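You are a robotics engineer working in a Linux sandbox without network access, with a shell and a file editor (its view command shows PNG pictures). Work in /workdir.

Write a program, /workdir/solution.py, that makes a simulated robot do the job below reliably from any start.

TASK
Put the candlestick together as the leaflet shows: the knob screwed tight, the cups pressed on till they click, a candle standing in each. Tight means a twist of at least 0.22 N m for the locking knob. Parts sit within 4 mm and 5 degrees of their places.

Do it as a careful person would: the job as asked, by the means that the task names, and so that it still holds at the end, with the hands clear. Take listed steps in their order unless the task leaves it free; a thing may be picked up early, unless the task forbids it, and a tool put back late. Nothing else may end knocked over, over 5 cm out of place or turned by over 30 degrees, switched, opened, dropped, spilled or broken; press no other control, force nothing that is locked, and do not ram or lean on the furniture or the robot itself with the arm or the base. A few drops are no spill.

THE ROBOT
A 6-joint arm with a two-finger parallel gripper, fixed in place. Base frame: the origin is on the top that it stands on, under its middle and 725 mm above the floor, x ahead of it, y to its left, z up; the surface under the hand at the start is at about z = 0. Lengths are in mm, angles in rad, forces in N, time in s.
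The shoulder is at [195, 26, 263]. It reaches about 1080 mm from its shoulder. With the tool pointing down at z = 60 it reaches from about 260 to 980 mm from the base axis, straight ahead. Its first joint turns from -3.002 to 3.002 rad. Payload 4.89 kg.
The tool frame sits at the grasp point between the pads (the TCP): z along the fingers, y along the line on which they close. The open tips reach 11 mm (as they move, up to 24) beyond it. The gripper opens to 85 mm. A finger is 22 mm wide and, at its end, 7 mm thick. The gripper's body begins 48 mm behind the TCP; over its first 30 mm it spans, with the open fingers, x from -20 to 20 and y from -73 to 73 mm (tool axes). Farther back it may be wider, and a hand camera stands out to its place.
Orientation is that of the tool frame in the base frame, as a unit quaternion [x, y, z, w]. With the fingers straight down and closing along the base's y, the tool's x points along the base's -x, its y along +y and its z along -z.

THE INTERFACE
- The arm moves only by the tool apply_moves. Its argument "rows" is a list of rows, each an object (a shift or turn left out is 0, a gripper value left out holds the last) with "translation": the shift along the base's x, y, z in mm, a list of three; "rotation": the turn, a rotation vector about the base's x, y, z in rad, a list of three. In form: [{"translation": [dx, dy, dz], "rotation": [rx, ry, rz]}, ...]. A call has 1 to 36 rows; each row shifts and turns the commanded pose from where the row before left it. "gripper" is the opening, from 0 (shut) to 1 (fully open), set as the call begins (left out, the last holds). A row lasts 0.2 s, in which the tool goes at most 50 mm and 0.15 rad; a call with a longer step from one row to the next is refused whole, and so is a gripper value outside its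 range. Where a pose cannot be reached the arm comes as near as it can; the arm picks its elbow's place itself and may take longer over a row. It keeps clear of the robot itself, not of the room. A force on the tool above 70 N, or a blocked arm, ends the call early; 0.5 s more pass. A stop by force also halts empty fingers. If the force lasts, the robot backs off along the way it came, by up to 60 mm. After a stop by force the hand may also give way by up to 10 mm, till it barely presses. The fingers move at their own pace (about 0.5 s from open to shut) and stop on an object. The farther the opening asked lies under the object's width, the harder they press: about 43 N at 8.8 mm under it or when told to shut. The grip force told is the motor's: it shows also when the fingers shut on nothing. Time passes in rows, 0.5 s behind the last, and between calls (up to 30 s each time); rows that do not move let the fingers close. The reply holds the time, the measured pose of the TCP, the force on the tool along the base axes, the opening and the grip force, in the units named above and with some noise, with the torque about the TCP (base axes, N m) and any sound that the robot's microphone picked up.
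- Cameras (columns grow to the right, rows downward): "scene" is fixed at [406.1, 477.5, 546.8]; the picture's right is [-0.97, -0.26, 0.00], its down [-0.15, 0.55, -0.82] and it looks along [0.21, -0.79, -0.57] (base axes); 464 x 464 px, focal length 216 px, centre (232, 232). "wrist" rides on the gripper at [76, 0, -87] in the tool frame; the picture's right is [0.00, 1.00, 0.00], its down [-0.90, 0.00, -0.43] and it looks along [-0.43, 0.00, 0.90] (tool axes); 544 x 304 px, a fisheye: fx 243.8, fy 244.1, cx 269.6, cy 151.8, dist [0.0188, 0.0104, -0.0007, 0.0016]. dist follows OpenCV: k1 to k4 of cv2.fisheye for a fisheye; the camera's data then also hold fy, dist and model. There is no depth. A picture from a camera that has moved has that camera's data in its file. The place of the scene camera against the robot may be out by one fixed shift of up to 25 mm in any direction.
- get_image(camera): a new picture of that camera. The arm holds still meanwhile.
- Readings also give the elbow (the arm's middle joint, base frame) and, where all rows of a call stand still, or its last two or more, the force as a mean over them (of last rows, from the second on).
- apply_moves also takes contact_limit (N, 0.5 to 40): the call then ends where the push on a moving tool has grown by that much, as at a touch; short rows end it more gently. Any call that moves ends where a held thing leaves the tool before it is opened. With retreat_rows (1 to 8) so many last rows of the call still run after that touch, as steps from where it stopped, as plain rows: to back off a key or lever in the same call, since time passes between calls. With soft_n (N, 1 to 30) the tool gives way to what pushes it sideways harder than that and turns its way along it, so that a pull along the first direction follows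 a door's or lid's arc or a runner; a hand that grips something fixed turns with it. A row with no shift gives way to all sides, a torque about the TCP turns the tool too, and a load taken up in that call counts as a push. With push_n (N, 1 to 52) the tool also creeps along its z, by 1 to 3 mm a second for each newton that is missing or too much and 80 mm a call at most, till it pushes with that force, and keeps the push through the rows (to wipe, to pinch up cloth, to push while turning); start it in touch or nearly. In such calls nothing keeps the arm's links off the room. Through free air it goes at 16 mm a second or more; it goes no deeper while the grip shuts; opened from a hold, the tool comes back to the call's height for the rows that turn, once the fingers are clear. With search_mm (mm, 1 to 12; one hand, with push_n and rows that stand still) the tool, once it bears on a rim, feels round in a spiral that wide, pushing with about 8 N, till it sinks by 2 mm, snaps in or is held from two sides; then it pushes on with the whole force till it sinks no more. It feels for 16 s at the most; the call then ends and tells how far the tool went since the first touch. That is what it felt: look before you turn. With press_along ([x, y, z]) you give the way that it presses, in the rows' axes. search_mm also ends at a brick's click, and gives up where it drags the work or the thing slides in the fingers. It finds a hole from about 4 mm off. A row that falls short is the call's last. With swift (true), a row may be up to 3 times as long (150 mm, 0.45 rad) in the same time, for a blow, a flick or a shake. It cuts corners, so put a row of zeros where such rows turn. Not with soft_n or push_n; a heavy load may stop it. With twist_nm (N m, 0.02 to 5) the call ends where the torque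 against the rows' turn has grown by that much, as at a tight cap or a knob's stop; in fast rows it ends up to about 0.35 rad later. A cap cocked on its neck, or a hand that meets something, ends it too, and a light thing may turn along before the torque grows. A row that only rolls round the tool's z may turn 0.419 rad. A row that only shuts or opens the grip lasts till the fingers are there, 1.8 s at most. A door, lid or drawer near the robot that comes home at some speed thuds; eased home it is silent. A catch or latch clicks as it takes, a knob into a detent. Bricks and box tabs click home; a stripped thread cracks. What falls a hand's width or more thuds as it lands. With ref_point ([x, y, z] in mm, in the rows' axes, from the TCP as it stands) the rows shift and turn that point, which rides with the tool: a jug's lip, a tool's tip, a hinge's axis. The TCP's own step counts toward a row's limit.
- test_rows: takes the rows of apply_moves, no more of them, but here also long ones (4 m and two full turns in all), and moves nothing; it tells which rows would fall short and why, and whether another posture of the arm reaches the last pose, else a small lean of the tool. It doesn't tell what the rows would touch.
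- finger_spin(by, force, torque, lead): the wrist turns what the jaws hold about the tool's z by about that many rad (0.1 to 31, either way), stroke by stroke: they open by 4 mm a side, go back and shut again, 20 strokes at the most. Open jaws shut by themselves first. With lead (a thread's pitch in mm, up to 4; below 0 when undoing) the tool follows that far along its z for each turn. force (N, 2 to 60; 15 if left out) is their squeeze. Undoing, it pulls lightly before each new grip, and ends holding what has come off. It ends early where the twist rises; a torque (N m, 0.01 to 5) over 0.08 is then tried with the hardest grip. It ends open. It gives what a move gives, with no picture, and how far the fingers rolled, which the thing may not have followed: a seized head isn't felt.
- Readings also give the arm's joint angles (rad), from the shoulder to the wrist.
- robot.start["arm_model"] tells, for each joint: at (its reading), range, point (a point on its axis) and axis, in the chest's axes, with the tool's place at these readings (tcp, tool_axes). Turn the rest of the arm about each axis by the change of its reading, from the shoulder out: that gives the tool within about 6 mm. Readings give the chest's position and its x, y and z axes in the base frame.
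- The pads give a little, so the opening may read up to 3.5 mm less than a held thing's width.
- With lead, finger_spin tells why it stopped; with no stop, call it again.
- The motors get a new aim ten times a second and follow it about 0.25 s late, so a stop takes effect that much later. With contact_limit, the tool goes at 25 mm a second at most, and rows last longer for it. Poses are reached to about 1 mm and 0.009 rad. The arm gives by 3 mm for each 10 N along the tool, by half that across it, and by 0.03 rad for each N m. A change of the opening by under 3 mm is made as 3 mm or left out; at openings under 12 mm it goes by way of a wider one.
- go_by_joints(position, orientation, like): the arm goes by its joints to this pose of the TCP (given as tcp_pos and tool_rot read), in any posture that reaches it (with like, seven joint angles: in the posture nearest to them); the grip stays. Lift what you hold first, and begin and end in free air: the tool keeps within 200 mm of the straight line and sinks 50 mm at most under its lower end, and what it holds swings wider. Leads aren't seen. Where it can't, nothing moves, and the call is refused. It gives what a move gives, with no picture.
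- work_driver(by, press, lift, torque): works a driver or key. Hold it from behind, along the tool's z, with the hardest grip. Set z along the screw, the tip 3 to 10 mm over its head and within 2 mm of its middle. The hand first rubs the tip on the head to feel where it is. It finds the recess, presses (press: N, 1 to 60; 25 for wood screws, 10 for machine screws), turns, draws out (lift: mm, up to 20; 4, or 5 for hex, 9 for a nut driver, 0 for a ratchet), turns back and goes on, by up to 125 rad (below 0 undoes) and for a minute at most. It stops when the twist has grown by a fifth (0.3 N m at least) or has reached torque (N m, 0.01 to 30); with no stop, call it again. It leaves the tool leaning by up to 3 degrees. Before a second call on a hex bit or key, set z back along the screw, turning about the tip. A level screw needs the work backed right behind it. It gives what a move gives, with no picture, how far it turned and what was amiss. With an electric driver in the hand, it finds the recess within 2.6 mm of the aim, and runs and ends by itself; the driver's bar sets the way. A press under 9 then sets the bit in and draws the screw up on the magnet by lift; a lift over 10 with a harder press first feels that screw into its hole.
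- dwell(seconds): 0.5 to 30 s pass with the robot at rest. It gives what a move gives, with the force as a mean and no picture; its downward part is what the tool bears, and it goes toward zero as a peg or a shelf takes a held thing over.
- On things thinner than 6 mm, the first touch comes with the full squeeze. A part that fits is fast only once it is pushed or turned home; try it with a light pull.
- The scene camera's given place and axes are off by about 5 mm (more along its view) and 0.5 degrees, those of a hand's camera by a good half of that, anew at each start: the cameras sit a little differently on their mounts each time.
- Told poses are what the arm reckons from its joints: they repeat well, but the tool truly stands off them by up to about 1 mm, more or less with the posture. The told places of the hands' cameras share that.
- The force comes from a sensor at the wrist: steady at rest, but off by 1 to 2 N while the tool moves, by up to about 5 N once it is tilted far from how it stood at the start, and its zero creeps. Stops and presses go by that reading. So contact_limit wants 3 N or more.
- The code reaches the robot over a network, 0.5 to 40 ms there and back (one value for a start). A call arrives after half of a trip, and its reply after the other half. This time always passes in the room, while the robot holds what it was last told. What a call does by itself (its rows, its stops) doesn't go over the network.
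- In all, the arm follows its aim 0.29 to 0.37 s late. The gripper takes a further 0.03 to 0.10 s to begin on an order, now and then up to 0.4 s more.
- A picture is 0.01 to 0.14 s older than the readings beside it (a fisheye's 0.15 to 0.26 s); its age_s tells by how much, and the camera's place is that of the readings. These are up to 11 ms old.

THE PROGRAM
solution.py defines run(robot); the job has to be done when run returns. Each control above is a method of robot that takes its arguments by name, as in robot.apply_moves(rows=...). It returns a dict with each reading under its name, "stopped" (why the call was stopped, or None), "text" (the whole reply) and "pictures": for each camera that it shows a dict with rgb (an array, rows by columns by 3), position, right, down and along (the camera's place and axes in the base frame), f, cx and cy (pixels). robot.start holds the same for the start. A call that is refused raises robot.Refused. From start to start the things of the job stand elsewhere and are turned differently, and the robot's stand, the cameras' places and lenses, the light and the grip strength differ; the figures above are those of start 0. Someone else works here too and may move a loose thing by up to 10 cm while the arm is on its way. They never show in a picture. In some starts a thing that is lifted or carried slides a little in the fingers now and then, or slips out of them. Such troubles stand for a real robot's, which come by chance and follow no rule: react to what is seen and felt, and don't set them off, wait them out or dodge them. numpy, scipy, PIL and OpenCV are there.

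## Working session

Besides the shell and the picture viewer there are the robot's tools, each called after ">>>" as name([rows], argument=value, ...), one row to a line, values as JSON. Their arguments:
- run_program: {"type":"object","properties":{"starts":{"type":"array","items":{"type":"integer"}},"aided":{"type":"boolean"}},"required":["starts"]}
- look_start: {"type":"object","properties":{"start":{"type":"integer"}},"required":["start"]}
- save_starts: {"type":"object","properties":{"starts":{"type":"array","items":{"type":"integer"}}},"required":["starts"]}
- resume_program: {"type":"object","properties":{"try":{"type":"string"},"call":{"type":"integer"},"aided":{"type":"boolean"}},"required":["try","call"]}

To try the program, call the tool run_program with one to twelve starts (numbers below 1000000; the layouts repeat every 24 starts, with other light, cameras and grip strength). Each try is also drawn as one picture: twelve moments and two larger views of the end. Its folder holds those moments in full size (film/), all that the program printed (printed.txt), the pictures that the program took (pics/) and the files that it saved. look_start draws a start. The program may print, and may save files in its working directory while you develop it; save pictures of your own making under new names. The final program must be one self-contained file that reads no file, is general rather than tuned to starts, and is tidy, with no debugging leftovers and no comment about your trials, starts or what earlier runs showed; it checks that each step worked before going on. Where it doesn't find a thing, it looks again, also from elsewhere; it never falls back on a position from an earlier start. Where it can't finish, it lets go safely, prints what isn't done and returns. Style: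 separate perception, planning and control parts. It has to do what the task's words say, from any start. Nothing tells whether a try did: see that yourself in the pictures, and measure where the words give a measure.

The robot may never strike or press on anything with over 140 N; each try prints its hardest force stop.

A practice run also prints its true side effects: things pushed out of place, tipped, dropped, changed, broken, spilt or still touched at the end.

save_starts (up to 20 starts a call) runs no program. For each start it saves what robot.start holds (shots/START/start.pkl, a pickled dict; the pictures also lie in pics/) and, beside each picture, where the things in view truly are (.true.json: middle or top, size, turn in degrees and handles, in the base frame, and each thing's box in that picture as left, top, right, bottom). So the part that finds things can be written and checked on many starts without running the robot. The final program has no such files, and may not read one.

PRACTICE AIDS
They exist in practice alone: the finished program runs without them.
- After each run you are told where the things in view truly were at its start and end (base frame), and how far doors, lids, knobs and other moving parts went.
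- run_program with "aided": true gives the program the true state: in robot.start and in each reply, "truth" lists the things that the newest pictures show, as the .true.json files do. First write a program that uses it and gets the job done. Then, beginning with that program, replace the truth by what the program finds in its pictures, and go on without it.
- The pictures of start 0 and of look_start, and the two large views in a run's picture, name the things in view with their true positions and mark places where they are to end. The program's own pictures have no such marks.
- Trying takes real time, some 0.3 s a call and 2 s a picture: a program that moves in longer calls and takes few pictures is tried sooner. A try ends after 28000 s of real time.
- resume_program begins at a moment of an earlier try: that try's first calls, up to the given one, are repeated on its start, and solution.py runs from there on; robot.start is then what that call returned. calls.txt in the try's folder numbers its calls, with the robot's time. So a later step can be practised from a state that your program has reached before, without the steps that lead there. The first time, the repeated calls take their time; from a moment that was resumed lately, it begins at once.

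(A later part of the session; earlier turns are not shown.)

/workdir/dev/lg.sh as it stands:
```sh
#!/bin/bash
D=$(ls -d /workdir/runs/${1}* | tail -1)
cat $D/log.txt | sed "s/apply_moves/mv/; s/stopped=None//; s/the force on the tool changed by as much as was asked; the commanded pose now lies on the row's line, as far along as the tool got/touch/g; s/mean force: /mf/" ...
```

```bash
cd /workdir; dev/lg.sh 010 | grep -v "'gripper'" | sed "s/'size': \[[^]]*\], //g; s/'name': //g; s/'centre': //g"
```

```text
[1] t=108.5 mv 2 {'push_n': 12, 'search_mm': 2} p=[522.7, 0.1, 94.5] F=[0.3, -0.7, 2.1] M=[0.08, 0.02, 0.02] w=9.9 g=29.9 stopped=stopped in row 2: it sank and bears again, or is held from two sides; the commanded pose is now the measured one mf[-0.44, 0.55, 5.96] | the tool went since the first touch: [0.3, 1.8, -22.4] | stoppe
   # knob 0.8131868131868132 [-0.14 -0.19  0.04 -0.    0.    0.  ] [-0.25 -0.2  35.23]
[9] t=122.9 mv 3 {'contact_limit': 6} p=[525.0, -45.1, 146.9] F=[-1.9, 1.1, 0.0] M=[0.02, 0.13, -0.01] w=32.3 g=29.7 stopped=stopped in row 3: touch stopped in row 3: touch
[10] t=126.0 mv 12 {'twist_nm': 0.08} p=[525.1, -45.2, 147.4] F=[0.3, -0.4, 0.6] M=[0.08, 0.08, 0.0] w=32.3 g=30.0  
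   # [-0.389, 0.199, 0.0, 2.206, 2.405, 1.569, 2.33] [0.3, -0.4, 0.6] [0.08, 0.08, 0.0] [525.1, -45.2, 147.4]
   # [{'locking knob', [525.0, -45.0, 129.0], 'yaw': 43.0, 'tilt': 0, 'foot_top_z': [110.0, 149.0]}] [{'candlestick foot', [525.0, -45.0, 57.0], 'yaw': -178.0, 'tilt': 0, 'foot_top_z': [0.0, 115.0]}]
[16] t=137.2 mv 12 {'twist_nm': 0.08} p=[525.1, -44.7, 146.6] F=[0.0, 2.7, 2.2] M=[-0.01, 0.03, 0.04] w=32.3 g=29.4  
   # [-0.389, 0.201, 0.0, 2.208, 2.409, 1.566, 2.335] [0.0, 2.7, 2.2] [-0.01, 0.03, 0.04] [525.1, -44.7, 146.6]
[20] t=147.8 mv 12 {'twist_nm': 0.08} p=[525.7, -44.5, 145.1] F=[2.1, 3.1, 2.8] M=[0.03, 0.12, 0.05] w=32.6 g=29.9  
   # [-0.389, 0.202, 0.0, 2.21, 2.417, 1.564, 2.332] [2.1, 3.1, 2.8] [0.03, 0.12, 0.05] [525.7, -44.5, 145.1]
[24] t=157.6 mv 12 {'twist_nm': 0.08} p=[525.3, -44.6, 143.6] F=[1.0, 2.7, 1.1] M=[-0.06, -0.03, 0.02] w=32.0 g=29.8  
   # [-0.389, 0.206, 0.0, 2.213, 2.423, 1.564, 2.334] [1.0, 2.7, 1.1] [-0.06, -0.03, 0.02] [525.3, -44.6, 143.6]
   # [{'locking knob', [525.0, -45.0, 127.0], 'yaw': -82.0, 'tilt': 0, 'foot_top_z': [107.0, 146.0]}] [{'candlestick foot', [525.0, -45.0, 57.0], 'yaw': -178.0, 'tilt': 0, 'foot_top_z': [0.0, 115.0]}]
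[30] t=168.8 mv 12 {'twist_nm': 0.08} p=[525.6, -44.5, 142.4] F=[1.8, 2.3, 0.5] M=[-0.02, 0.04, 0.04] w=32.6 g=29.1  
   # [-0.389, 0.209, 0.0, 2.213, 2.428, 1.564, 2.334] [1.8, 2.3, 0.5] [-0.02, 0.04, 0.04] [525.6, -44.5, 142.4]
[34] t=177.8 mv 12 {'twist_nm': 0.08} p=[525.5, -44.5, 141.4] F=[0.9, 2.7, 0.4] M=[-0.06, -0.03, 0.03] w=32.0 g=29.3  
   # [-0.389, 0.211, 0.0, 2.213, 2.428, 1.566, 2.334] [0.9, 2.7, 0.4] [-0.06, -0.03, 0.03] [525.5, -44.5, 141.4]
[38] t=186.8 mv 12 {'twist_nm': 0.08} p=[525.5, -44.6, 140.1] F=[1.4, 2.9, 0.3] M=[-0.04, 0.08, 0.04] w=32.3 g=29.8  
   # [-0.389, 0.215, 0.0, 2.215, 2.431, 1.566, 2.334] [1.4, 2.9, 0.3] [-0.04, 0.08, 0.04] [525.5, -44.6, 140.1]
   # [{'locking knob', [525.0, -45.0, 124.0], 'yaw': 151.0, 'tilt': 0, 'foot_top_z': [104.0, 143.0]}] [{'candlestick foot', [525.0, -45.0, 57.0], 'yaw': -178.0, 'tilt': 0, 'foot_top_z': [0.0, 115.0]}]
[44] t=197.2 mv 12 {'twist_nm': 0.08} p=[525.2, -44.7, 139.0] F=[1.4, 2.2, 0.7] M=[0.02, 0.06, 0.03] w=32.6 g=29.8  
   # [-0.389, 0.216, 0.0, 2.217, 2.436, 1.566, 2.332] [1.4, 2.2, 0.7] [0.02, 0.06, 0.03] [525.2, -44.7, 139.0]
[48] t=205.3 mv 12 {'twist_nm': 0.08} p=[524.2, -44.3, 137.8] F=[-0.6, 0.6, 0.9] M=[-0.08, 0.01, -0.27] w=32.6 g=29.2 stopped=stopped in row 11: the torque grew by the amount asked; the commanded pose is now the measured one stopped in row 11: the torque grew by the amount asked; the commanded pose is now the measured one
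   # [-0.389, 0.218, 0.0, 2.215, 2.429, 1.566, 0.937] [-0.6, 0.6, 0.9] [-0.08, 0.01, -0.27] [524.2, -44.3, 137.8]
   # [{'locking knob', [525.0, -45.0, 122.0], 'yaw': 12.0, 'tilt': 0, 'foot_top_z': [102.0, 141.0]}] [{'candlestick foot', [525.0, -45.0, 57.0], 'yaw': -178.0, 'tilt': 0, 'foot_top_z': [0.0, 115.0]}]
[51] t=220.2 finger_spin 0 {'by': 6, 'force': 20, 'torque': 0.3, 'lead': 1.25} p=[524.3, -44.1, 137.8] F=[0.1, 0.1, 0.3] M=[-0.02, 0.0, 0.0] w=48.3 g=0.0 stopped=the twist at the wrist rose to the torque asked for mf[0.18, 0.01, 0.37] | fingers rolled: 0.244 | strokes: 2 | stopped: the twist at the wrist rose to the torque asked
   # [{'locking knob', [525.0, -45.0, 122.0], 'yaw': 12.0, 'tilt': 0, 'foot_top_z': [102.0, 141.0]}] [{'candlestick foot', [525.0, -45.0, 57.0], 'yaw': -178.0, 'tilt': 0, 'foot_top_z': [0.0, 115.0]}]
   # cup 0.9313725490196079 [ 649.6  -321.13    0.  ]
   # cup 0.8571428571428571 [ 0.28 -0.7   0.04 -0.   -0.    0.  ] [-0.38 -0.22 40.34]
   # cup 0.8813559322033898 [ 0.92  0.03 -0.35 -0.02 -0.99 -0.  ]
   # arm 0.8133333333333334 [-1.13 -0.8  -0.02 -0.21  0.29 -0.04] [633.69 -40.75 113.38]
[64] t=236.1 mv 6 {'contact_limit': 4} p=[633.0, -41.2, 147.7] F=[0.7, 0.5, 0.0] M=[0.01, 0.02, 0.0] w=26.9 g=29.8 stopped=stopped in row 6: touch stopped in row 6: touch
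[65] t=237.8 mv 5 {'push_n': 6} p=[633.2, -41.3, 144.4] F=[-0.2, 1.1, 6.7] M=[-0.03, 0.18, 0.02] w=26.9 g=30.4  mf[0.19, 0.79, 4.08]
   # [{'candlestick foot', [525.0, -45.0, 57.0], 'yaw': -178.0, 'tilt': 0, 'foot_top_z': [0.0, 115.0]}] [{'candle cup', [634.0, -41.0, 121.0], 'yaw': -61.0, 'tilt': 1, 'foot_top_z': [104.0, 139.0]}]
[68] t=240.5 mv 5 {'push_n': 10} p=[633.6, -41.3, 144.2] F=[-1.3, 1.8, 10.1] M=[0.06, 0.2, 0.01] w=26.9 g=29.5  mf[-0.68, 1.14, 8.84]
   # [{'candlestick foot', [525.0, -45.0, 57.0], 'yaw': -178.0, 'tilt': 0, 'foot_top_z': [0.0, 115.0]}] [{'candle cup', [634.0, -41.0, 121.0], 'yaw': -61.0, 'tilt': 0, 'foot_top_z': [104.0, 139.0]}]
[71] t=243.2 mv 5 {'push_n': 14} p=[633.6, -41.3, 144.0] F=[0.4, 0.6, 13.8] M=[0.0, 0.12, 0.01] w=26.9 g=30.0  mf[0.28, 0.88, 12.99]
   # [{'candlestick foot', [525.0, -45.0, 57.0], 'yaw': -178.0, 'tilt': 0, 'foot_top_z': [0.0, 115.0]}] [{'candle cup', [634.0, -41.0, 121.0], 'yaw': -61.0, 'tilt': 0, 'foot_top_z': [104.0, 139.0]}]
[74] t=245.9 mv 5 {'push_n': 18} p=[633.6, -41.4, 142.3] F=[-1.0, 1.6, 16.3] M=[-0.07, 0.06, 0.03] w=26.9 g=29.7  mf[-0.33, 1.34, 15.45]
   # [{'candlestick foot', [525.0, -45.0, 57.0], 'yaw': -178.0, 'tilt': 0, 'foot_top_z': [0.0, 115.0]}] [{'candle cup', [634.0, -41.0, 121.0], 'yaw': -61.0, 'tilt': 0, 'foot_top_z': [104.0, 139.0]}]
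[77] t=248.6 mv 5 {'push_n': 24} p=[633.6, -41.3, 141.3] F=[-1.9, 4.3, 23.4] M=[0.02, 0.18, -0.02] w=26.9 g=29.6  mf[-2.03, 3.12, 21.59] | heard: snap
   # [{'candlestick foot', [525.0, -45.0, 58.0], 'yaw': -178.0, 'tilt': 0, 'foot_top_z': [0.0, 115.0]}] [{'candle cup', [634.0, -41.0, 120.0], 'yaw': -61.0, 'tilt': 0, 'foot_top_z': [103.0, 138.0]}]
   # end [  0.49  -0.53 -12.5 ]
   # cup on 0.8252427184466019 [  0.27  -0.35 -11.13] [{'candle cup', [634.0, -41.0, 120.0], 'yaw': -61.0, 'tilt': 0, 'foot_top_z': [103.0, 138.0]}]
   # cup 0.9029126213592233 [ 195.69 -439.98    0.  ]
   # cup 0.38961038961038963 [-0.59 -1.09  0.01 -0.    0.    0.  ] [-1.27  0.96 30.06]
   # cup 0.3472222222222222 [-1.43 -1.12  0.26  0.16 -0.31 -0.  ]
   # arm 0.8092105263157895 [-2.12  0.06  0.03  0.06  0.33 -0.37] [520.7   63.74 113.35]
[92] t=267.4 mv 6 {'contact_limit': 4} p=[520.0, 63.6, 142.8] F=[1.1, -0.3, 2.4] M=[-0.02, 0.13, 0.01] w=38.1 g=29.6 stopped=stopped in row 4: touch stopped in row 4: touch
[93] t=270.9 mv 2 {'push_n': 22, 'search_mm': 2} p=[521.2, 62.5, 134.4] F=[1.2, -0.4, 3.4] M=[-0.06, 0.13, -0.02] w=37.8 g=30.0 stopped=stopped in row 2: it sank and bears again, or is held from two sides; the commanded pose is now the measured one mf[0.18, 0.26, 8.81] | the tool went since the first touch: [1.0, -1.3, -8.1] | s
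   # end [ 1.06 -0.52 -9.15]
   # cup on 0.8155339805825242 [ -0.34   1.21 -11.02] [{'candle cup', [634.0, -41.0, 120.0], 'yaw': -61.0, 'tilt': 0, 'foot_top_z': [103.0, 138.0]}, {'candle cup', [520.0, 64.0, 121.0], 'yaw': -3.0, 'tilt': 0, 'foot_top_z': [104.0, 139.0]
   # candle 1.0 [ 415.89 -347.19    6.  ]
   # candle 0.0 [0. 0. 0. 0. 0. 0.] [ 1.96 -0.85 65.39]
   # candle 1.0 [-0.87 -0.22  0.19  0.11  0.46 -0.  ]
   # cup 0.7346938775510204 [ 0.45 -0.68  0.02  0.1   0.07 -0.  ]
[109] t=298.9 mv 6 {'contact_limit': 4} p=[522.2, 65.5, 183.3] F=[0.3, -0.1, 2.9] M=[0.01, 0.0, 0.0] w=19.8 g=29.8 stopped=stopped in row 6: touch stopped in row 6: touch
   # end [-0.   -0.66 15.43]
[112] t=317.2 mv 2 {'push_n': 10, 'search_mm': 2} p=[524.0, 66.1, 182.5] F=[-0.8, -0.4, 8.2] M=[-0.2, 0.19, -0.03] w=19.8 g=29.9  mf[0.32, 0.51, 8.0] | the tool went since the first touch: [1.7, 0.6, -0.3]
   # end [ 1.92  0.05 15.12]
   # [{'taper candle', [522.0, 64.0, 166.0], 'yaw': 81.0, 'tilt': 0, 'foot_top_z': [118.0, 214.0]}, {'candle cup', [634.0, -41.0, 120.0], 'yaw': -61.0, 'tilt': 0, 'foot_top_z': [103.0, 138.0]}, {'candle cup', [522.0, 65.
```

```bash
cd /workdir; ls; ls src dev runs; cat src/a_geometry.py src/b_shapes.py
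```

```text
dev
pics
runs
shots
solution.py
src
start0
view
dev:
cal9.pkl
crop.py
geo.py
harness.py
lg.sh
lib0.py
m2.py
m3.py
m_foot.py
mk.sh
mont.py
t1.py
vw.py
x1.py
x2.py
x3.py
xh.py

runs:
002_start1
004_start16
005_start9
006_start9
007_start9
008_start9
009_start9
010_start9

src:
a_geometry.py
b_shapes.py
c_camera.py
f_hand.py
"""Assemble the candlestick: four arms into the foot, the knob, four cups, four candles.

Lengths are in mm and angles in rad.  A pose is a 4 x 4 matrix in the base frame.
"""
from dataclasses import dataclass, field

import cv2
import numpy as np
from scipy.ndimage import maximum_filter
from scipy.spatial.transform import Rotation

# ======================================================================================
# Geometry
# ======================================================================================

EX, EY, UP = np.eye(3)
deg = np.radians


def frame(rotation=None, position=(0, 0, 0)):
    pose = np.eye(4)
    if rotation is not None:
        pose[:3, :3] = rotation
    pose[:3, 3] = position
    return pose


def turn(vector):
    return Rotation.from_rotvec(vector).as_matrix()


def turn_vector(rotation):
    return Rotation.from_matrix(rotation).as_rotvec()


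def upright(x, y, z=0.0, yaw=0.0):
    return frame(turn(yaw * UP), (x, y, z))


def shifted(pose, shift):
    return frame(pose[:3, :3], pose[:3, 3] + shift)


def turned(pose, vector, about=None):
    """The pose turned by a rotation vector about a point (its own origin by default)."""
    about = pose[:3, 3] if about is None else about
    rotation = turn(vector)
    return frame(rotation @ pose[:3, :3], about + rotation @ (pose[:3, 3] - about))


def inverse(pose):
    return frame(pose[:3, :3].T, -pose[:3, :3].T @ pose[:3, 3])


def carry(pose, points):
    return np.asarray(points, float) @ pose[:3, :3].T + pose[:3, 3]


def unit(vectors):
    return vectors / (np.linalg.norm(vectors, axis=-1, keepdims=True) + 1e-12)


def norm(vector):
    return float(np.linalg.norm(vector))


def wrap(angle):
    return (angle + np.pi) % (2 * np.pi) - np.pi


def bearing(vector):
    return float(np.arctan2(vector[1], vector[0]))


def level(yaw):
    return np.array([np.cos(yaw), np.sin(yaw), 0.0])


def angle_between(a, b):
    return float(np.arccos(np.clip(unit(a) @ unit(b), -1, 1)))


def tilt_of(pose):
    return angle_between(pose[:3, 2], UP)


def straightened(pose, about=None):
    """The pose turned the shortest way so that its z points up."""
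    return turned(pose, unit(np.cross(pose[:3, 2], UP)) * tilt_of(pose), about)


def pointing_down(heading, lean=0.0):
    """Tool rotation with the camera facing the heading; a lean swings the tips that way too."""
    return turn(heading * UP) @ turn(-lean * EY) @ np.diag([-1.0, 1.0, -1.0])


# ======================================================================================
# Shapes of the kit and of the hand
# ======================================================================================
# A shape tells which points lie in it, and gives sample points on the edges that an eye
# may see as rows of (point, tangent, outward direction where the edge is an outline).

FOOT_TOP, FOOT_RADIUS, STUD_TOP = 101.0, 72.0, 115.0
ARM_BOTTOM, ARM_TOP = 58.0, 102.0      # an arm's frame is that of the foot it hangs in
ARM_IN_RACK = 12.0 - ARM_BOTTOM
PEG_RADIUS, PEG_TOP = 110.0, 114.0
CUP_FLOOR, CUP_RIM = 15.0, 35.0
CANDLE_LENGTH, CANDLE_IN_RACK = 96.0, 6.0


def edge_rows(points, tangents, outward):
    points = np.atleast_2d(points)
    return np.hstack([points, np.broadcast_to(tangents, points.shape),
                      np.broadcast_to(outward, points.shape)])


def line_edge(start, end, outward=(0, 0, 0), spacing=3.0, margin=1.8):
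    start, end = np.array(start, float), np.array(end, float)
    length = norm(end - start)
    count = max(1, round((length - 2 * margin) / spacing) + 1)
    along = np.linspace(margin, length - margin, count) if count > 1 else np.array([length / 2])
    tangent = (end - start) / length
    return edge_rows(start + along[:, None] * tangent, tangent, outward)


def crease_edge(start, end, normals, eye, sharp=True, **spacing):
    """The edge between two faces, if it is an outline or a sharp crease in plain view."""
    sight = unit(eye - (np.array(start) + end) / 2)
    facing = np.array(normals) @ sight
    if facing.max() > 0.1 and facing.min() <= 0:
        return line_edge(start, end, np.sum(normals, axis=0), **spacing)
    if sharp and facing.min() > 0:
        return line_edge(start, end, **spacing)
    return np.zeros((0, 9))


class Outline:
    """A closed plane outline, counter-clockwise, with a lookup table of its inner part."""

    CELL = 0.25

    def __init__(self, corners):
        self.corners = np.array(corners, float)
        sides = unit(np.roll(self.corners, -1, axis=0) - self.corners)
        self.normals = np.c_[sides[:, 1], -sides[:, 0]]
        self.sharp = (self.normals * np.roll(self.normals, 1, axis=0)).sum(1) < np.cos(deg(38))
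        self.low = self.corners.min(0) - 1
        size = np.ceil((self.corners.max(0) + 1 - self.low) / self.CELL).astype(int)
        table = np.zeros(size[::-1], np.uint8)
        cv2.fillPoly(table, [np.round((self.corners - self.low) / self.CELL).astype(np.int32)], 1)
        self.table = cv2.erode(table, np.ones((5, 5), np.uint8)).astype(bool)

    def holds(self, u, v):
        rows, columns = self.table.shape
        i = np.clip((u - self.low[0]) / self.CELL + 0.5, 0, columns - 1).astype(int)
        j = np.clip((v - self.low[1]) / self.CELL + 0.5, 0, rows - 1).astype(int)
        return self.table[j, i]


class Lathe:
    """A body of revolution about z, from its (radius, z) profile, bottom to top."""

    round = True

    def __init__(self, profile, colour=None, faint=(), centre=(0, 0, 0), spacing=3.0):
        self.profile = np.array(profile, float)
        self.outline = Outline(profile + [(-r, z) for r, z in profile[-2:0:-1]])
        self.colour, self.faint, self.spacing = colour, faint, spacing
        self.centre = np.array(centre, float)
        self.middle = self.centre + UP * (self.profile[:, 1].min() + self.profile[:, 1].max()) / 2
        self.reach = norm([self.profile[:, 0].max(), np.ptp(self.profile[:, 1]) / 2])

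    def holds(self, points):
        points = points - self.centre
        return self.outline.holds(np.hypot(points[..., 0], points[..., 1]), points[..., 2])

    def edges(self, eye):
        eye = eye - self.centre
        rows = np.vstack([part(k, eye) for k in range(1, len(self.profile) - 1)
                          for part in (self._ring, self._flanks)])
        rows[:, :3] += self.centre
        return rows

    def _ring(self, k, eye):
        radius, z = self.profile[k]
        angles = np.linspace(0, 2 * np.pi, max(12, int(2 * np.pi * radius / self.spacing)), False)
        radial = np.c_[np.cos(angles), np.sin(angles), 0 * angles]
        points = radius * radial + z * UP
        normals = [n[0] * radial + n[1] * UP for n in self.outline.normals[k - 1:k + 1]]
        facing = np.array([(n * unit(eye - points)).sum(1) for n in normals])
        rim = (facing.max(0) > 0) & (facing.min(0) <= 0)
        crease = (facing.min(0) > 0) & self.outline.sharp[k] & (k not in self.faint)
        outward = (normals[0] + normals[1]) * rim[:, None]
        return edge_rows(points, np.cross(UP, radial), outward)[rim | crease]

    def _flanks(self, k, eye):
        (r0, z0), (r1, z1) = self.profile[k:k + 2]
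        rows = [np.zeros((0, 9))]
        if z1 - z0 > 2.4:
            cosine = (r0 + (r1 - r0) / (z1 - z0) * (eye[2] - z0)) / (norm(eye[:2]) + 1e-9)
            for side in (1, -1) if abs(cosine) < 0.9 else ():
                radial = level(bearing(eye) + side * np.arccos(cosine))
                rows.append(line_edge(r0 * radial + z0 * UP, r1 * radial + z1 * UP, radial))
        return np.vstack(rows)


class ArmShape:
    """A flat arm in the x-z plane: hook and notch at small x, the peg at the far end."""

    round, colour = False, 'blue'
    middle, reach = np.array([65.0, 0, 84]), 63.0
    HALF = 5.0
    outline = Outline([(10.5, 58), (19.5, 58), (19.5, 80), (28.5, 80), (28.5, 58), (85, 58), (98, 61),
                       (108, 68), (115, 78), (119, 90), (120, 96), (120, 102), (100, 102), (97.3, 91.5),
                       (95, 85.5), (90.5, 81.3), (84, 79.5), (58, 79.5), (52, 81), (47.5, 84.7),
                       (44.3, 92), (41.5, 102), (10.5, 102)])
    peg = Lathe([(0, 101), (4, 101), (4, 112.3), (3, 114), (0, 114)], faint=(1, 2, 3),
                centre=(PEG_RADIUS, 0, 0), spacing=1.6)

    def holds(self, points):
        flat = self.outline.holds(points[..., 0], points[..., 2]) & (np.abs(points[..., 1]) < self.HALF - 0.3)
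        return flat | self.peg.holds(points)

    def edges(self, eye):
        corners, normals = (np.insert(a, 1, 0, axis=1) for a in (self.outline.corners, self.outline.normals))
        rows = [self.peg.edges(eye)]
        for k, corner in enumerate(corners):
            following = corners[(k + 1) % len(corners)]
            for side in (EY, -EY):
                rows.append(crease_edge(corner + self.HALF * side, following + self.HALF * side,
                                        (normals[k], side), eye, spacing=3.5))
            rows.append(crease_edge(corner - self.HALF * EY, corner + self.HALF * EY,
                                    (normals[k - 1], normals[k]), eye, self.outline.sharp[k],
                                    spacing=1.0, margin=2.0))
        return np.vstack(rows)


class FootShape:
    """A round plate, a neck, and a square box with a slot in each wall round the stud."""

    round, colour = False, 'black'
    middle, reach = np.array([0.0, 0, 45]), 86.0
    OUTER, INNER, SLOT, SILL, FLOOR = 28.0, 20.0, 5.5, 80.0, 50.0
    plate = Lathe([(0, 0), (72, 0), (72, 10.4), (0, 10.4)], 'black', faint=(1, 2), spacing=7.0)
    core = Lathe([(0, 10), (23, 10), (14, 25), (14, 50), (4, 50), (4, STUD_TOP), (0, STUD_TOP)])

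    def __init__(self):
        a, b, g = self.OUTER, self.INNER, self.SLOT
        corners = [(a, g), (a, a), (g, a), (g, b), (b, b), (b, g)]
        self.top = self._fourfold([line_edge((*p, FOOT_TOP), (*q, FOOT_TOP), spacing=2.5)
                                   for p, q in zip(corners, corners[1:] + corners[:1])])

    @staticmethod
    def _fourfold(rows):
        vectors = np.vstack(rows).reshape(-1, 3, 3)
        return np.vstack([(vectors @ turn(k * np.pi / 2 * UP).T).reshape(-1, 9) for k in range(4)])

    def holds(self, points):
        x, y, z = np.abs(points[..., 0]), np.abs(points[..., 1]), points[..., 2]
        wide, narrow = np.maximum(x, y), np.minimum(x, y)
        box = (wide < self.OUTER - 0.3) & (z > self.FLOOR) & (z < FOOT_TOP - 0.3)
        hollow = (wide < self.INNER + 0.3) & (z > self.FLOOR + 6) | (narrow < self.SLOT + 0.3) & (z > self.SILL)
        return box & ~hollow | self.plate.holds(points) | self.core.holds(points)

    def edges(self, eye):
        return np.vstack([self.top, self.plate.edges(eye)])


class Block:
    """A box that stands on its frame's origin; it only hides and blocks other things."""

    def __init__(self, length, width, height):
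        self.half = np.array([length, width, height]) / 2
        self.middle, self.reach = UP * height / 2, norm(self.half)

    def holds(self, points):
        return (np.abs(points - self.middle) < self.half).all(-1)


class HandShape:
    """The fingers and the gripper's body in the tool frame, a little oversize."""

    middle, reach = np.array([0.0, 0, -30]), 110.0

    def __init__(self, width):
        self.half, self.tip = width / 2, tip_reach(width)

    def holds(self, points):
        x, y, back = np.abs(points[..., 0]), np.abs(points[..., 1]), self.tip - points[..., 2]
        pads = (x < 12.5) & (y > self.half - 1.2) & (y < self.half + 10 + 0.25 * back) & (back > -1.5) & (back < 45)
        inner = np.interp(back, [36, 52, 85], [self.half - 1.2, self.half - 8, 0])
        links = (x < 21) & (y > inner) & (y < self.half + 42) & (back > 36)
        return pads | links | (x < 40) & (y < 45) & (points[..., 2] < -52)


def tip_reach(width):
    """How far the finger tips lie beyond the TCP at this opening."""
    return 24.0 - 13.0 * (width / 85.0) ** 2.2


FOOT, ARM = FootShape(), ArmShape()
KNOB = Lathe([(0, 0), (23, 0), (23, 3.9), (11.6, 3.9), (11.6, 17), (16.2, 17), (16.2, 33), (10.8, 39.1),
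              (0, 39.1)], 'red', faint=(3, 4))
CUP = Lathe([(0, 0), (7.3, 0), (7.3, 12), (20, 14.8), (20, 15.3), (13, 15.2), (13, 33), (13.55, 35.1),
             (11.5, 35.1), (11, 32), (11, 15.2), (0, 15.2)], 'brass', faint=(2, 4, 5, 9, 10))
CANDLE = Lathe([(0, 0), (10.1, 0), (10.1, 81), (9.4, 86), (7.6, 91), (4.6, 94.6), (1.5, 96), (0, 96)], 'wax')
```

```bash
cd /workdir; cat src/c_camera.py src/f_hand.py dev/harness.py dev/mk.sh dev/xh.py
```

```text
# ======================================================================================
# Perception: pictures, and fitting shapes to them
# ======================================================================================

CAMERA_AT = np.array([76.3, 0.0, -86.3])
CAMERA_PITCH = deg(25.5)
CAMERA_MOUNT = frame(turn(-CAMERA_PITCH * EY) @ turn(np.pi / 2 * UP), CAMERA_AT)
MOUNT_DOUBT = np.array([3.0, 3.0, 5.0, 0.008, 0.008, 0.008])


def sample(image, pixels):
    """Image values at (column, row) positions of any leading shape."""
    pixels = np.asarray(pixels, np.float32)
    flat = pixels.reshape(-1, 2)
    padded = np.vstack([flat, np.zeros((-len(flat) % 512 + 512, 2), np.float32)]).reshape(-1, 512, 2)
    values = cv2.remap(image, padded, None, cv2.INTER_LINEAR, borderMode=cv2.BORDER_REPLICATE)
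    return values.reshape(-1, *image.shape[2:])[:len(flat)].reshape(*pixels.shape[:-1], *image.shape[2:])


class Optics:
    """What has been learnt about one camera: its mounting error and its colour cast."""

    def __init__(self):
        self.error = np.eye(4)
        self.white = np.ones(3, np.float32)


class View:
    """One picture with its camera; a wrist picture also knows the tool's pose and opening."""

    def __init__(self, picture, optics, width=None):
        self.optics = optics
        self.rgb = np.asarray(picture['rgb'])
        axes = np.array([picture['right'], picture['down'], picture['along']], float).T
        self.told = frame(Rotation.from_matrix(axes).as_matrix(), picture['position'])
        self.focal = np.array([picture['f'], picture.get('fy', picture['f'])], float)
        self.centre = np.array([picture['cx'], picture['cy']], float)
        self.fisheye = picture.get('model') == 'fisheye'
        self.distortion = np.r_[np.asarray(picture.get('dist', np.zeros(4)))[3::-1], 1.0]
        self.smooth = cv2.GaussianBlur(self.rgb.astype(np.float32), (0, 0), 0.7)
        self.tool = self.told @ inverse(CAMERA_MOUNT)
        self.own_parts = [] if width is None else [(HandShape(width), self.tool)]
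        self._colours = None

    @property
    def pose(self):
        return self.told @ self.optics.error

    @property
    def eye(self):
        return self.pose[:3, 3]

    def lens(self, local):
        """Pixels of points that are given in the camera's axes."""
        radius = np.hypot(local[..., 0], local[..., 1]) + 1e-9
        angle = np.arctan2(radius, local[..., 2])
        if self.fisheye:
            angle = np.minimum(angle, 1.7)
            bent = angle * np.polyval(self.distortion, angle ** 2)
        else:
            bent = np.tan(np.minimum(angle, 1.5))
        return local[..., :2] * (bent / radius)[..., None] * self.focal + self.centre

    def project(self, points):
        return self.lens(carry(inverse(self.pose), points))

    def in_frame(self, pixels, margin=3):
        rows, columns = self.rgb.shape[:2]
        inside = (pixels > margin).all(-1) & (pixels < [columns - 1 - margin, rows - 1 - margin]).all(-1)
        if self.fisheye:
            inside &= np.linalg.norm(pixels - self.centre, axis=-1) < columns / 2 - 6
        return inside

    def hidden(self, points, solids):
        """Which points have the hand or one of the (shape, pose) solids in front of them."""
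        hidden = np.zeros(len(points), bool)
        rays = unit(self.eye - points)
        for shape, pose in self.own_parts + list(solids):
            offset = carry(pose, shape.middle) - points
            nearest = (offset * rays).sum(1)
            near = np.flatnonzero((np.linalg.norm(offset - nearest[:, None] * rays, axis=1) < shape.reach) & ~hidden)
            steps = nearest[near, None] + np.arange(-shape.reach, shape.reach, 1.2)
            between = (steps > 0.8) & (steps < np.linalg.norm(self.eye - points[near], axis=1)[:, None] - 20)
            probes = carry(inverse(pose), points[near, None] + steps[..., None] * rays[near, None])
            hidden[near] = (shape.holds(probes) & between).any(1)
        return hidden

    def colour(self, name):
        if self._colours is None:
            self._colours = colour_maps(self.smooth / self.optics.white)
        return self._colours[name]


class Edges:
    """The edge samples of a shape that one view can see."""

    def __init__(self, view, shape, pose, others=()):
        rows = shape.edges(carry(inverse(pose), view.eye))
        points = carry(pose, rows[:, :3])
        pixels = view.project(points)
        tangents = view.project(points + rows[:, 3:6] @ pose[:3, :3].T) - pixels
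        scale = view.focal[0] / np.linalg.norm(points - view.eye, axis=1)
        keep = view.in_frame(pixels) & (np.linalg.norm(tangents, axis=1) > 0.25 * scale) & (points[:, 2] > -3)
        keep[keep] = ~view.hidden(points[keep], [(shape, pose), *others])
        self.view, self.local, self.pixels = view, rows[keep, :3], pixels[keep]
        self.normals = unit(tangents[keep]) @ np.array([[0.0, 1.0], [-1.0, 0.0]])
        outward = view.project(points[keep] + rows[keep, 6:] @ pose[:3, :3].T) - self.pixels
        self.outline = rows[keep, 6:].any(1)
        self.normals[(outward * self.normals).sum(1) < 0] *= -1

    def find(self, window):
        """Look across each sample for a colour step; sets targets and found."""
        offsets = np.arange(-window - 1, window + 1.01, 0.25)
        across = self.pixels[:, None] + offsets[:, None] * self.normals[:, None]
        along = self.normals[:, None, ::-1] * [1, -1]
        profile = sum(sample(self.view.smooth, across + k * along) for k in (-1, 0, 1)) / 3
        step = np.linalg.norm(profile[:, 4:] - profile[:, :-4], axis=2)
        offsets, before, here, after = offsets[3:-3], step[:, :-2], step[:, 1:-1], step[:, 2:]
        merit = np.where((here >= before) & (here > after), here * np.exp(-0.5 * (offsets / window) ** 2), 0)
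        best = np.arange(len(merit)), merit.argmax(1)
        curve = np.minimum(before[best] - 2 * here[best] + after[best], -1e-6)
        self.offsets = offsets[best[1]] + np.clip(0.125 * (before[best] - after[best]) / curve, -0.2, 0.2)
        self.targets = self.pixels + self.offsets[:, None] * self.normals
        self.strength = np.clip((merit[best] - 2.5) / 9, 0, 1)
        return self

    def linearise(self, pose, pivot):
        """Misses in pixels, and their rates by a (shift, turn) of the shape and of the camera."""
        camera = self.view.pose
        points = carry(pose, self.local)
        local = carry(inverse(camera), points)
        pixels = self.view.lens(local)
        rate = np.stack([((self.view.lens(local + 0.01 * e) - pixels) * self.normals).sum(1) / 0.01
                         for e in np.eye(3)], axis=1)
        world = rate @ camera[:3, :3].T
        misses = ((self.targets - pixels) * self.normals).sum(1)
        return misses, np.c_[world, np.cross(points - pivot, world)], -np.c_[rate, np.cross(local, rate)]


@dataclass
class Fit:
    pose: np.ndarray
    share: float      # part of the edge samples that lie on an edge in the pictures
    count: int


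def fit_shape(shape, pose, views, doubt, others=(), windows=(4, 2.5, 1.5, 1.5), axes=None,
              pivot=None, calibrate=False):
    """Fit a shape's pose to the edges in the views.

    doubt gives the prior spread of the shift along and the turn about the given axes (the
    base's by default) at the pivot.  With calibrate, the camera's mounting is fitted too.
    """
    basis = np.kron(np.eye(2), np.eye(3) if axes is None else axes)
    pivot = shape.middle if pivot is None else pivot
    spread = np.r_[doubt, MOUNT_DOUBT if calibrate else np.zeros(6)] + 1e-6
    optics = views[0].optics
    total = np.r_[np.zeros(6), optics.error[:3, 3], turn_vector(optics.error[:3, :3])] * calibrate
    for window in windows:
        edges = [Edges(view, shape, pose, others).find(window) for view in views]
        strength = np.concatenate([e.strength for e in edges])
        if len(strength) < 8:
            return Fit(pose, 0.0, len(strength))
        for scale in (window / 2, window / 4, window / 4, window / 5):
            about = carry(pose, pivot)
            misses, by_shape, by_camera = map(np.concatenate, zip(*(e.linearise(pose, about) for e in edges)))
            rates = np.c_[by_shape @ basis, by_camera] * spread
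            weights = strength / (1 + (misses / scale) ** 2) / 0.7 ** 2
            step = spread * np.linalg.solve(rates.T @ (rates * weights[:, None]) + np.eye(12),
                                            rates.T @ (weights * misses) - total / spread)
            total += step
            move = basis @ step[:6]
            pose = shifted(turned(pose, move[3:], about), move[:3])
            if calibrate:
                optics.error = optics.error @ frame(turn(step[9:]), step[6:9])
    return Fit(pose, float(np.mean((np.abs(misses) < 0.8) & (strength > 0.1))), len(misses))


# ======================================================================================
# Control: the hand
# ======================================================================================

STILL = {'translation': [0.0, 0.0, 0.0]}
FULL_OPENING = 85.0


class Hand:
    """The robot's hand: moves to absolute poses, grips, feels and takes pictures."""

    def __init__(self, robot):
        self.robot = robot
        self.reading = robot.start
        self.aim = self.pose
        self.optics = Optics()
        self.settled = False

    @property
    def pose(self):
        return frame(Rotation.from_quat(self.reading['tool_rot']).as_matrix(), self.reading['tcp_pos'])

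    @property
    def width(self):
        return float(self.reading['grip_width'])

    @property
    def force(self):
        return np.array(self.reading['force'], float)

    def call(self, name, **arguments):
        """Use a control that leaves the commanded pose where the tool ends up."""
        self.reading = getattr(self.robot, name)(**arguments)
        self.aim, self.settled = self.pose, False
        return self.reading

    def rows_to(self, start, goal, step, roll_step=0.4):
        shift = goal[:3, 3] - start[:3, 3]
        vector = turn_vector(goal[:3, :3] @ start[:3, :3].T)
        count = int(max(1, np.ceil(norm(shift) / step), np.ceil(norm(vector) / 0.145)))
        return [{'translation': (shift / count).tolist(), 'rotation': (vector / count).tolist()}] * count

    def move(self, *goals, step=45.0, settle=0, opening=None, **options):
        """Go through the poses in straight lines; False if the move was cut short."""
        starts = (self.aim, *goals)
        rows = [row for start, goal in zip(starts, goals) for row in self.rows_to(start, goal, step)]
        rows += [STILL] * settle
        if opening is not None:
            options['gripper'] = float(np.clip(opening / FULL_OPENING, 0, 1))
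        for first in range(0, len(rows), 36):
            self.call('apply_moves', rows=rows[first:first + 36], **options)
            if self.reading['stopped'] or 'stopped in row' in self.reading['text']:
                return False
        if norm(self.pose[:3, 3] - starts[-1][:3, 3]) > 12:
            return False
        self.aim, self.settled = starts[-1], settle >= 2
        return True

    def grip(self, opening):
        self.move(settle=2, opening=opening)
        return self.width

    def look(self):
        if not self.settled:
            self.move(settle=2)
        return View(self.robot.get_image(camera='wrist')['pictures']['wrist'], self.optics, self.width)


import pickle as _pk
np.set_printoptions(precision=2,suppress=True,linewidth=200)
class Spy:
    """dev only: logs calls and saves pictures"""
    def __init__(s,robot,verbose=True):
        s.r=robot; s.start=robot.start; s.Refused=robot.Refused; s.n=0; s.last=robot.start; s.truth=robot.start.get('truth'); s.verbose=verbose
        s.log=open('log.txt','w')
        _pk.dump(dict(robot.start),open('start.pkl','wb'))
    def __getattr__(s,name):
        def f(**kw):
            s.n+=1
            r=getattr(s.r,name)(**kw)
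            if r.get('truth') is not None: s.truth=r['truth']
            if name=='get_image':
                _pk.dump(dict(r['pictures'][kw['camera']],width=s.last['grip_width'],tcp=s.last['tcp_pos'],rot=s.last['tool_rot'],truth=r.get('truth')),open(f'v{s.n:03d}.pkl','wb'))
                s.log.write(f'[{s.n}] picture {kw["camera"]}\n')
            elif name=='test_rows': s.log.write(f'[{s.n}] test {r["text"]}\n')
            else:
                s.last=r
                skip=('time','tcp_pos','tool_rot','force:','torque','grip_','joint','elbow','chest')
                extra=' | '.join(l for l in r['text'].split('\n') if not l.startswith(skip))
                o={k:v for k,v in kw.items() if k!='rows'}
                s.log.write(f"[{s.n}] t={r['time']} {name} {len(kw.get('rows',[]))} {o} p={r['tcp_pos']} F={r['force']} M={r['torque']} w={r['grip_width']} g={r['grip_force']} stopped={r['stopped']} {extra}\n")
            s.log.flush()
            return r
        return f
    def say(s,*a):
        s.log.write('   # '+' '.join(str(x) for x in a)+'\n'); s.log.flush()
    def things(s,name): return [t for t in s.truth if name in t['name']]
#!/bin/bash
cd /workdir; cat src/a_geometry.py src/b_shapes.py src/c_camera.py src/f_hand.py dev/harness.py "$@" > solution.py
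def viewpoint(target,heading,lean,dist):
    R=pointing_down(heading,lean); cam=frame(R)@CAMERA_MOUNT
    return frame(R,np.array(target)-dist*cam[:3,2]-cam[:3,3])
def over(hand,goal,z=190):
    a=hand.aim.copy(); a[2,3]=max(z,a[2,3]); b=goal.copy(); b[2,3]=max(z,goal[2,3])
    h0=bearing(-a[:3,0]); h1=bearing(-b[:3,0]); q0=bearing(a[:3,3]-[60,0,0])-.3; q1=bearing(b[:3,3]-[60,0,0])-.3
    hm=((q0+wrap(h0-q0))+(q1+wrap(h1-q1)))/2
    return a,frame(pointing_down(hm),(a[:3,3]+b[:3,3])/2),b,goal
def d6(a,b):
    d=inverse(a)@b; return np.r_[d[:3,3],np.degrees(turn_vector(d[:3,:3]))]
```

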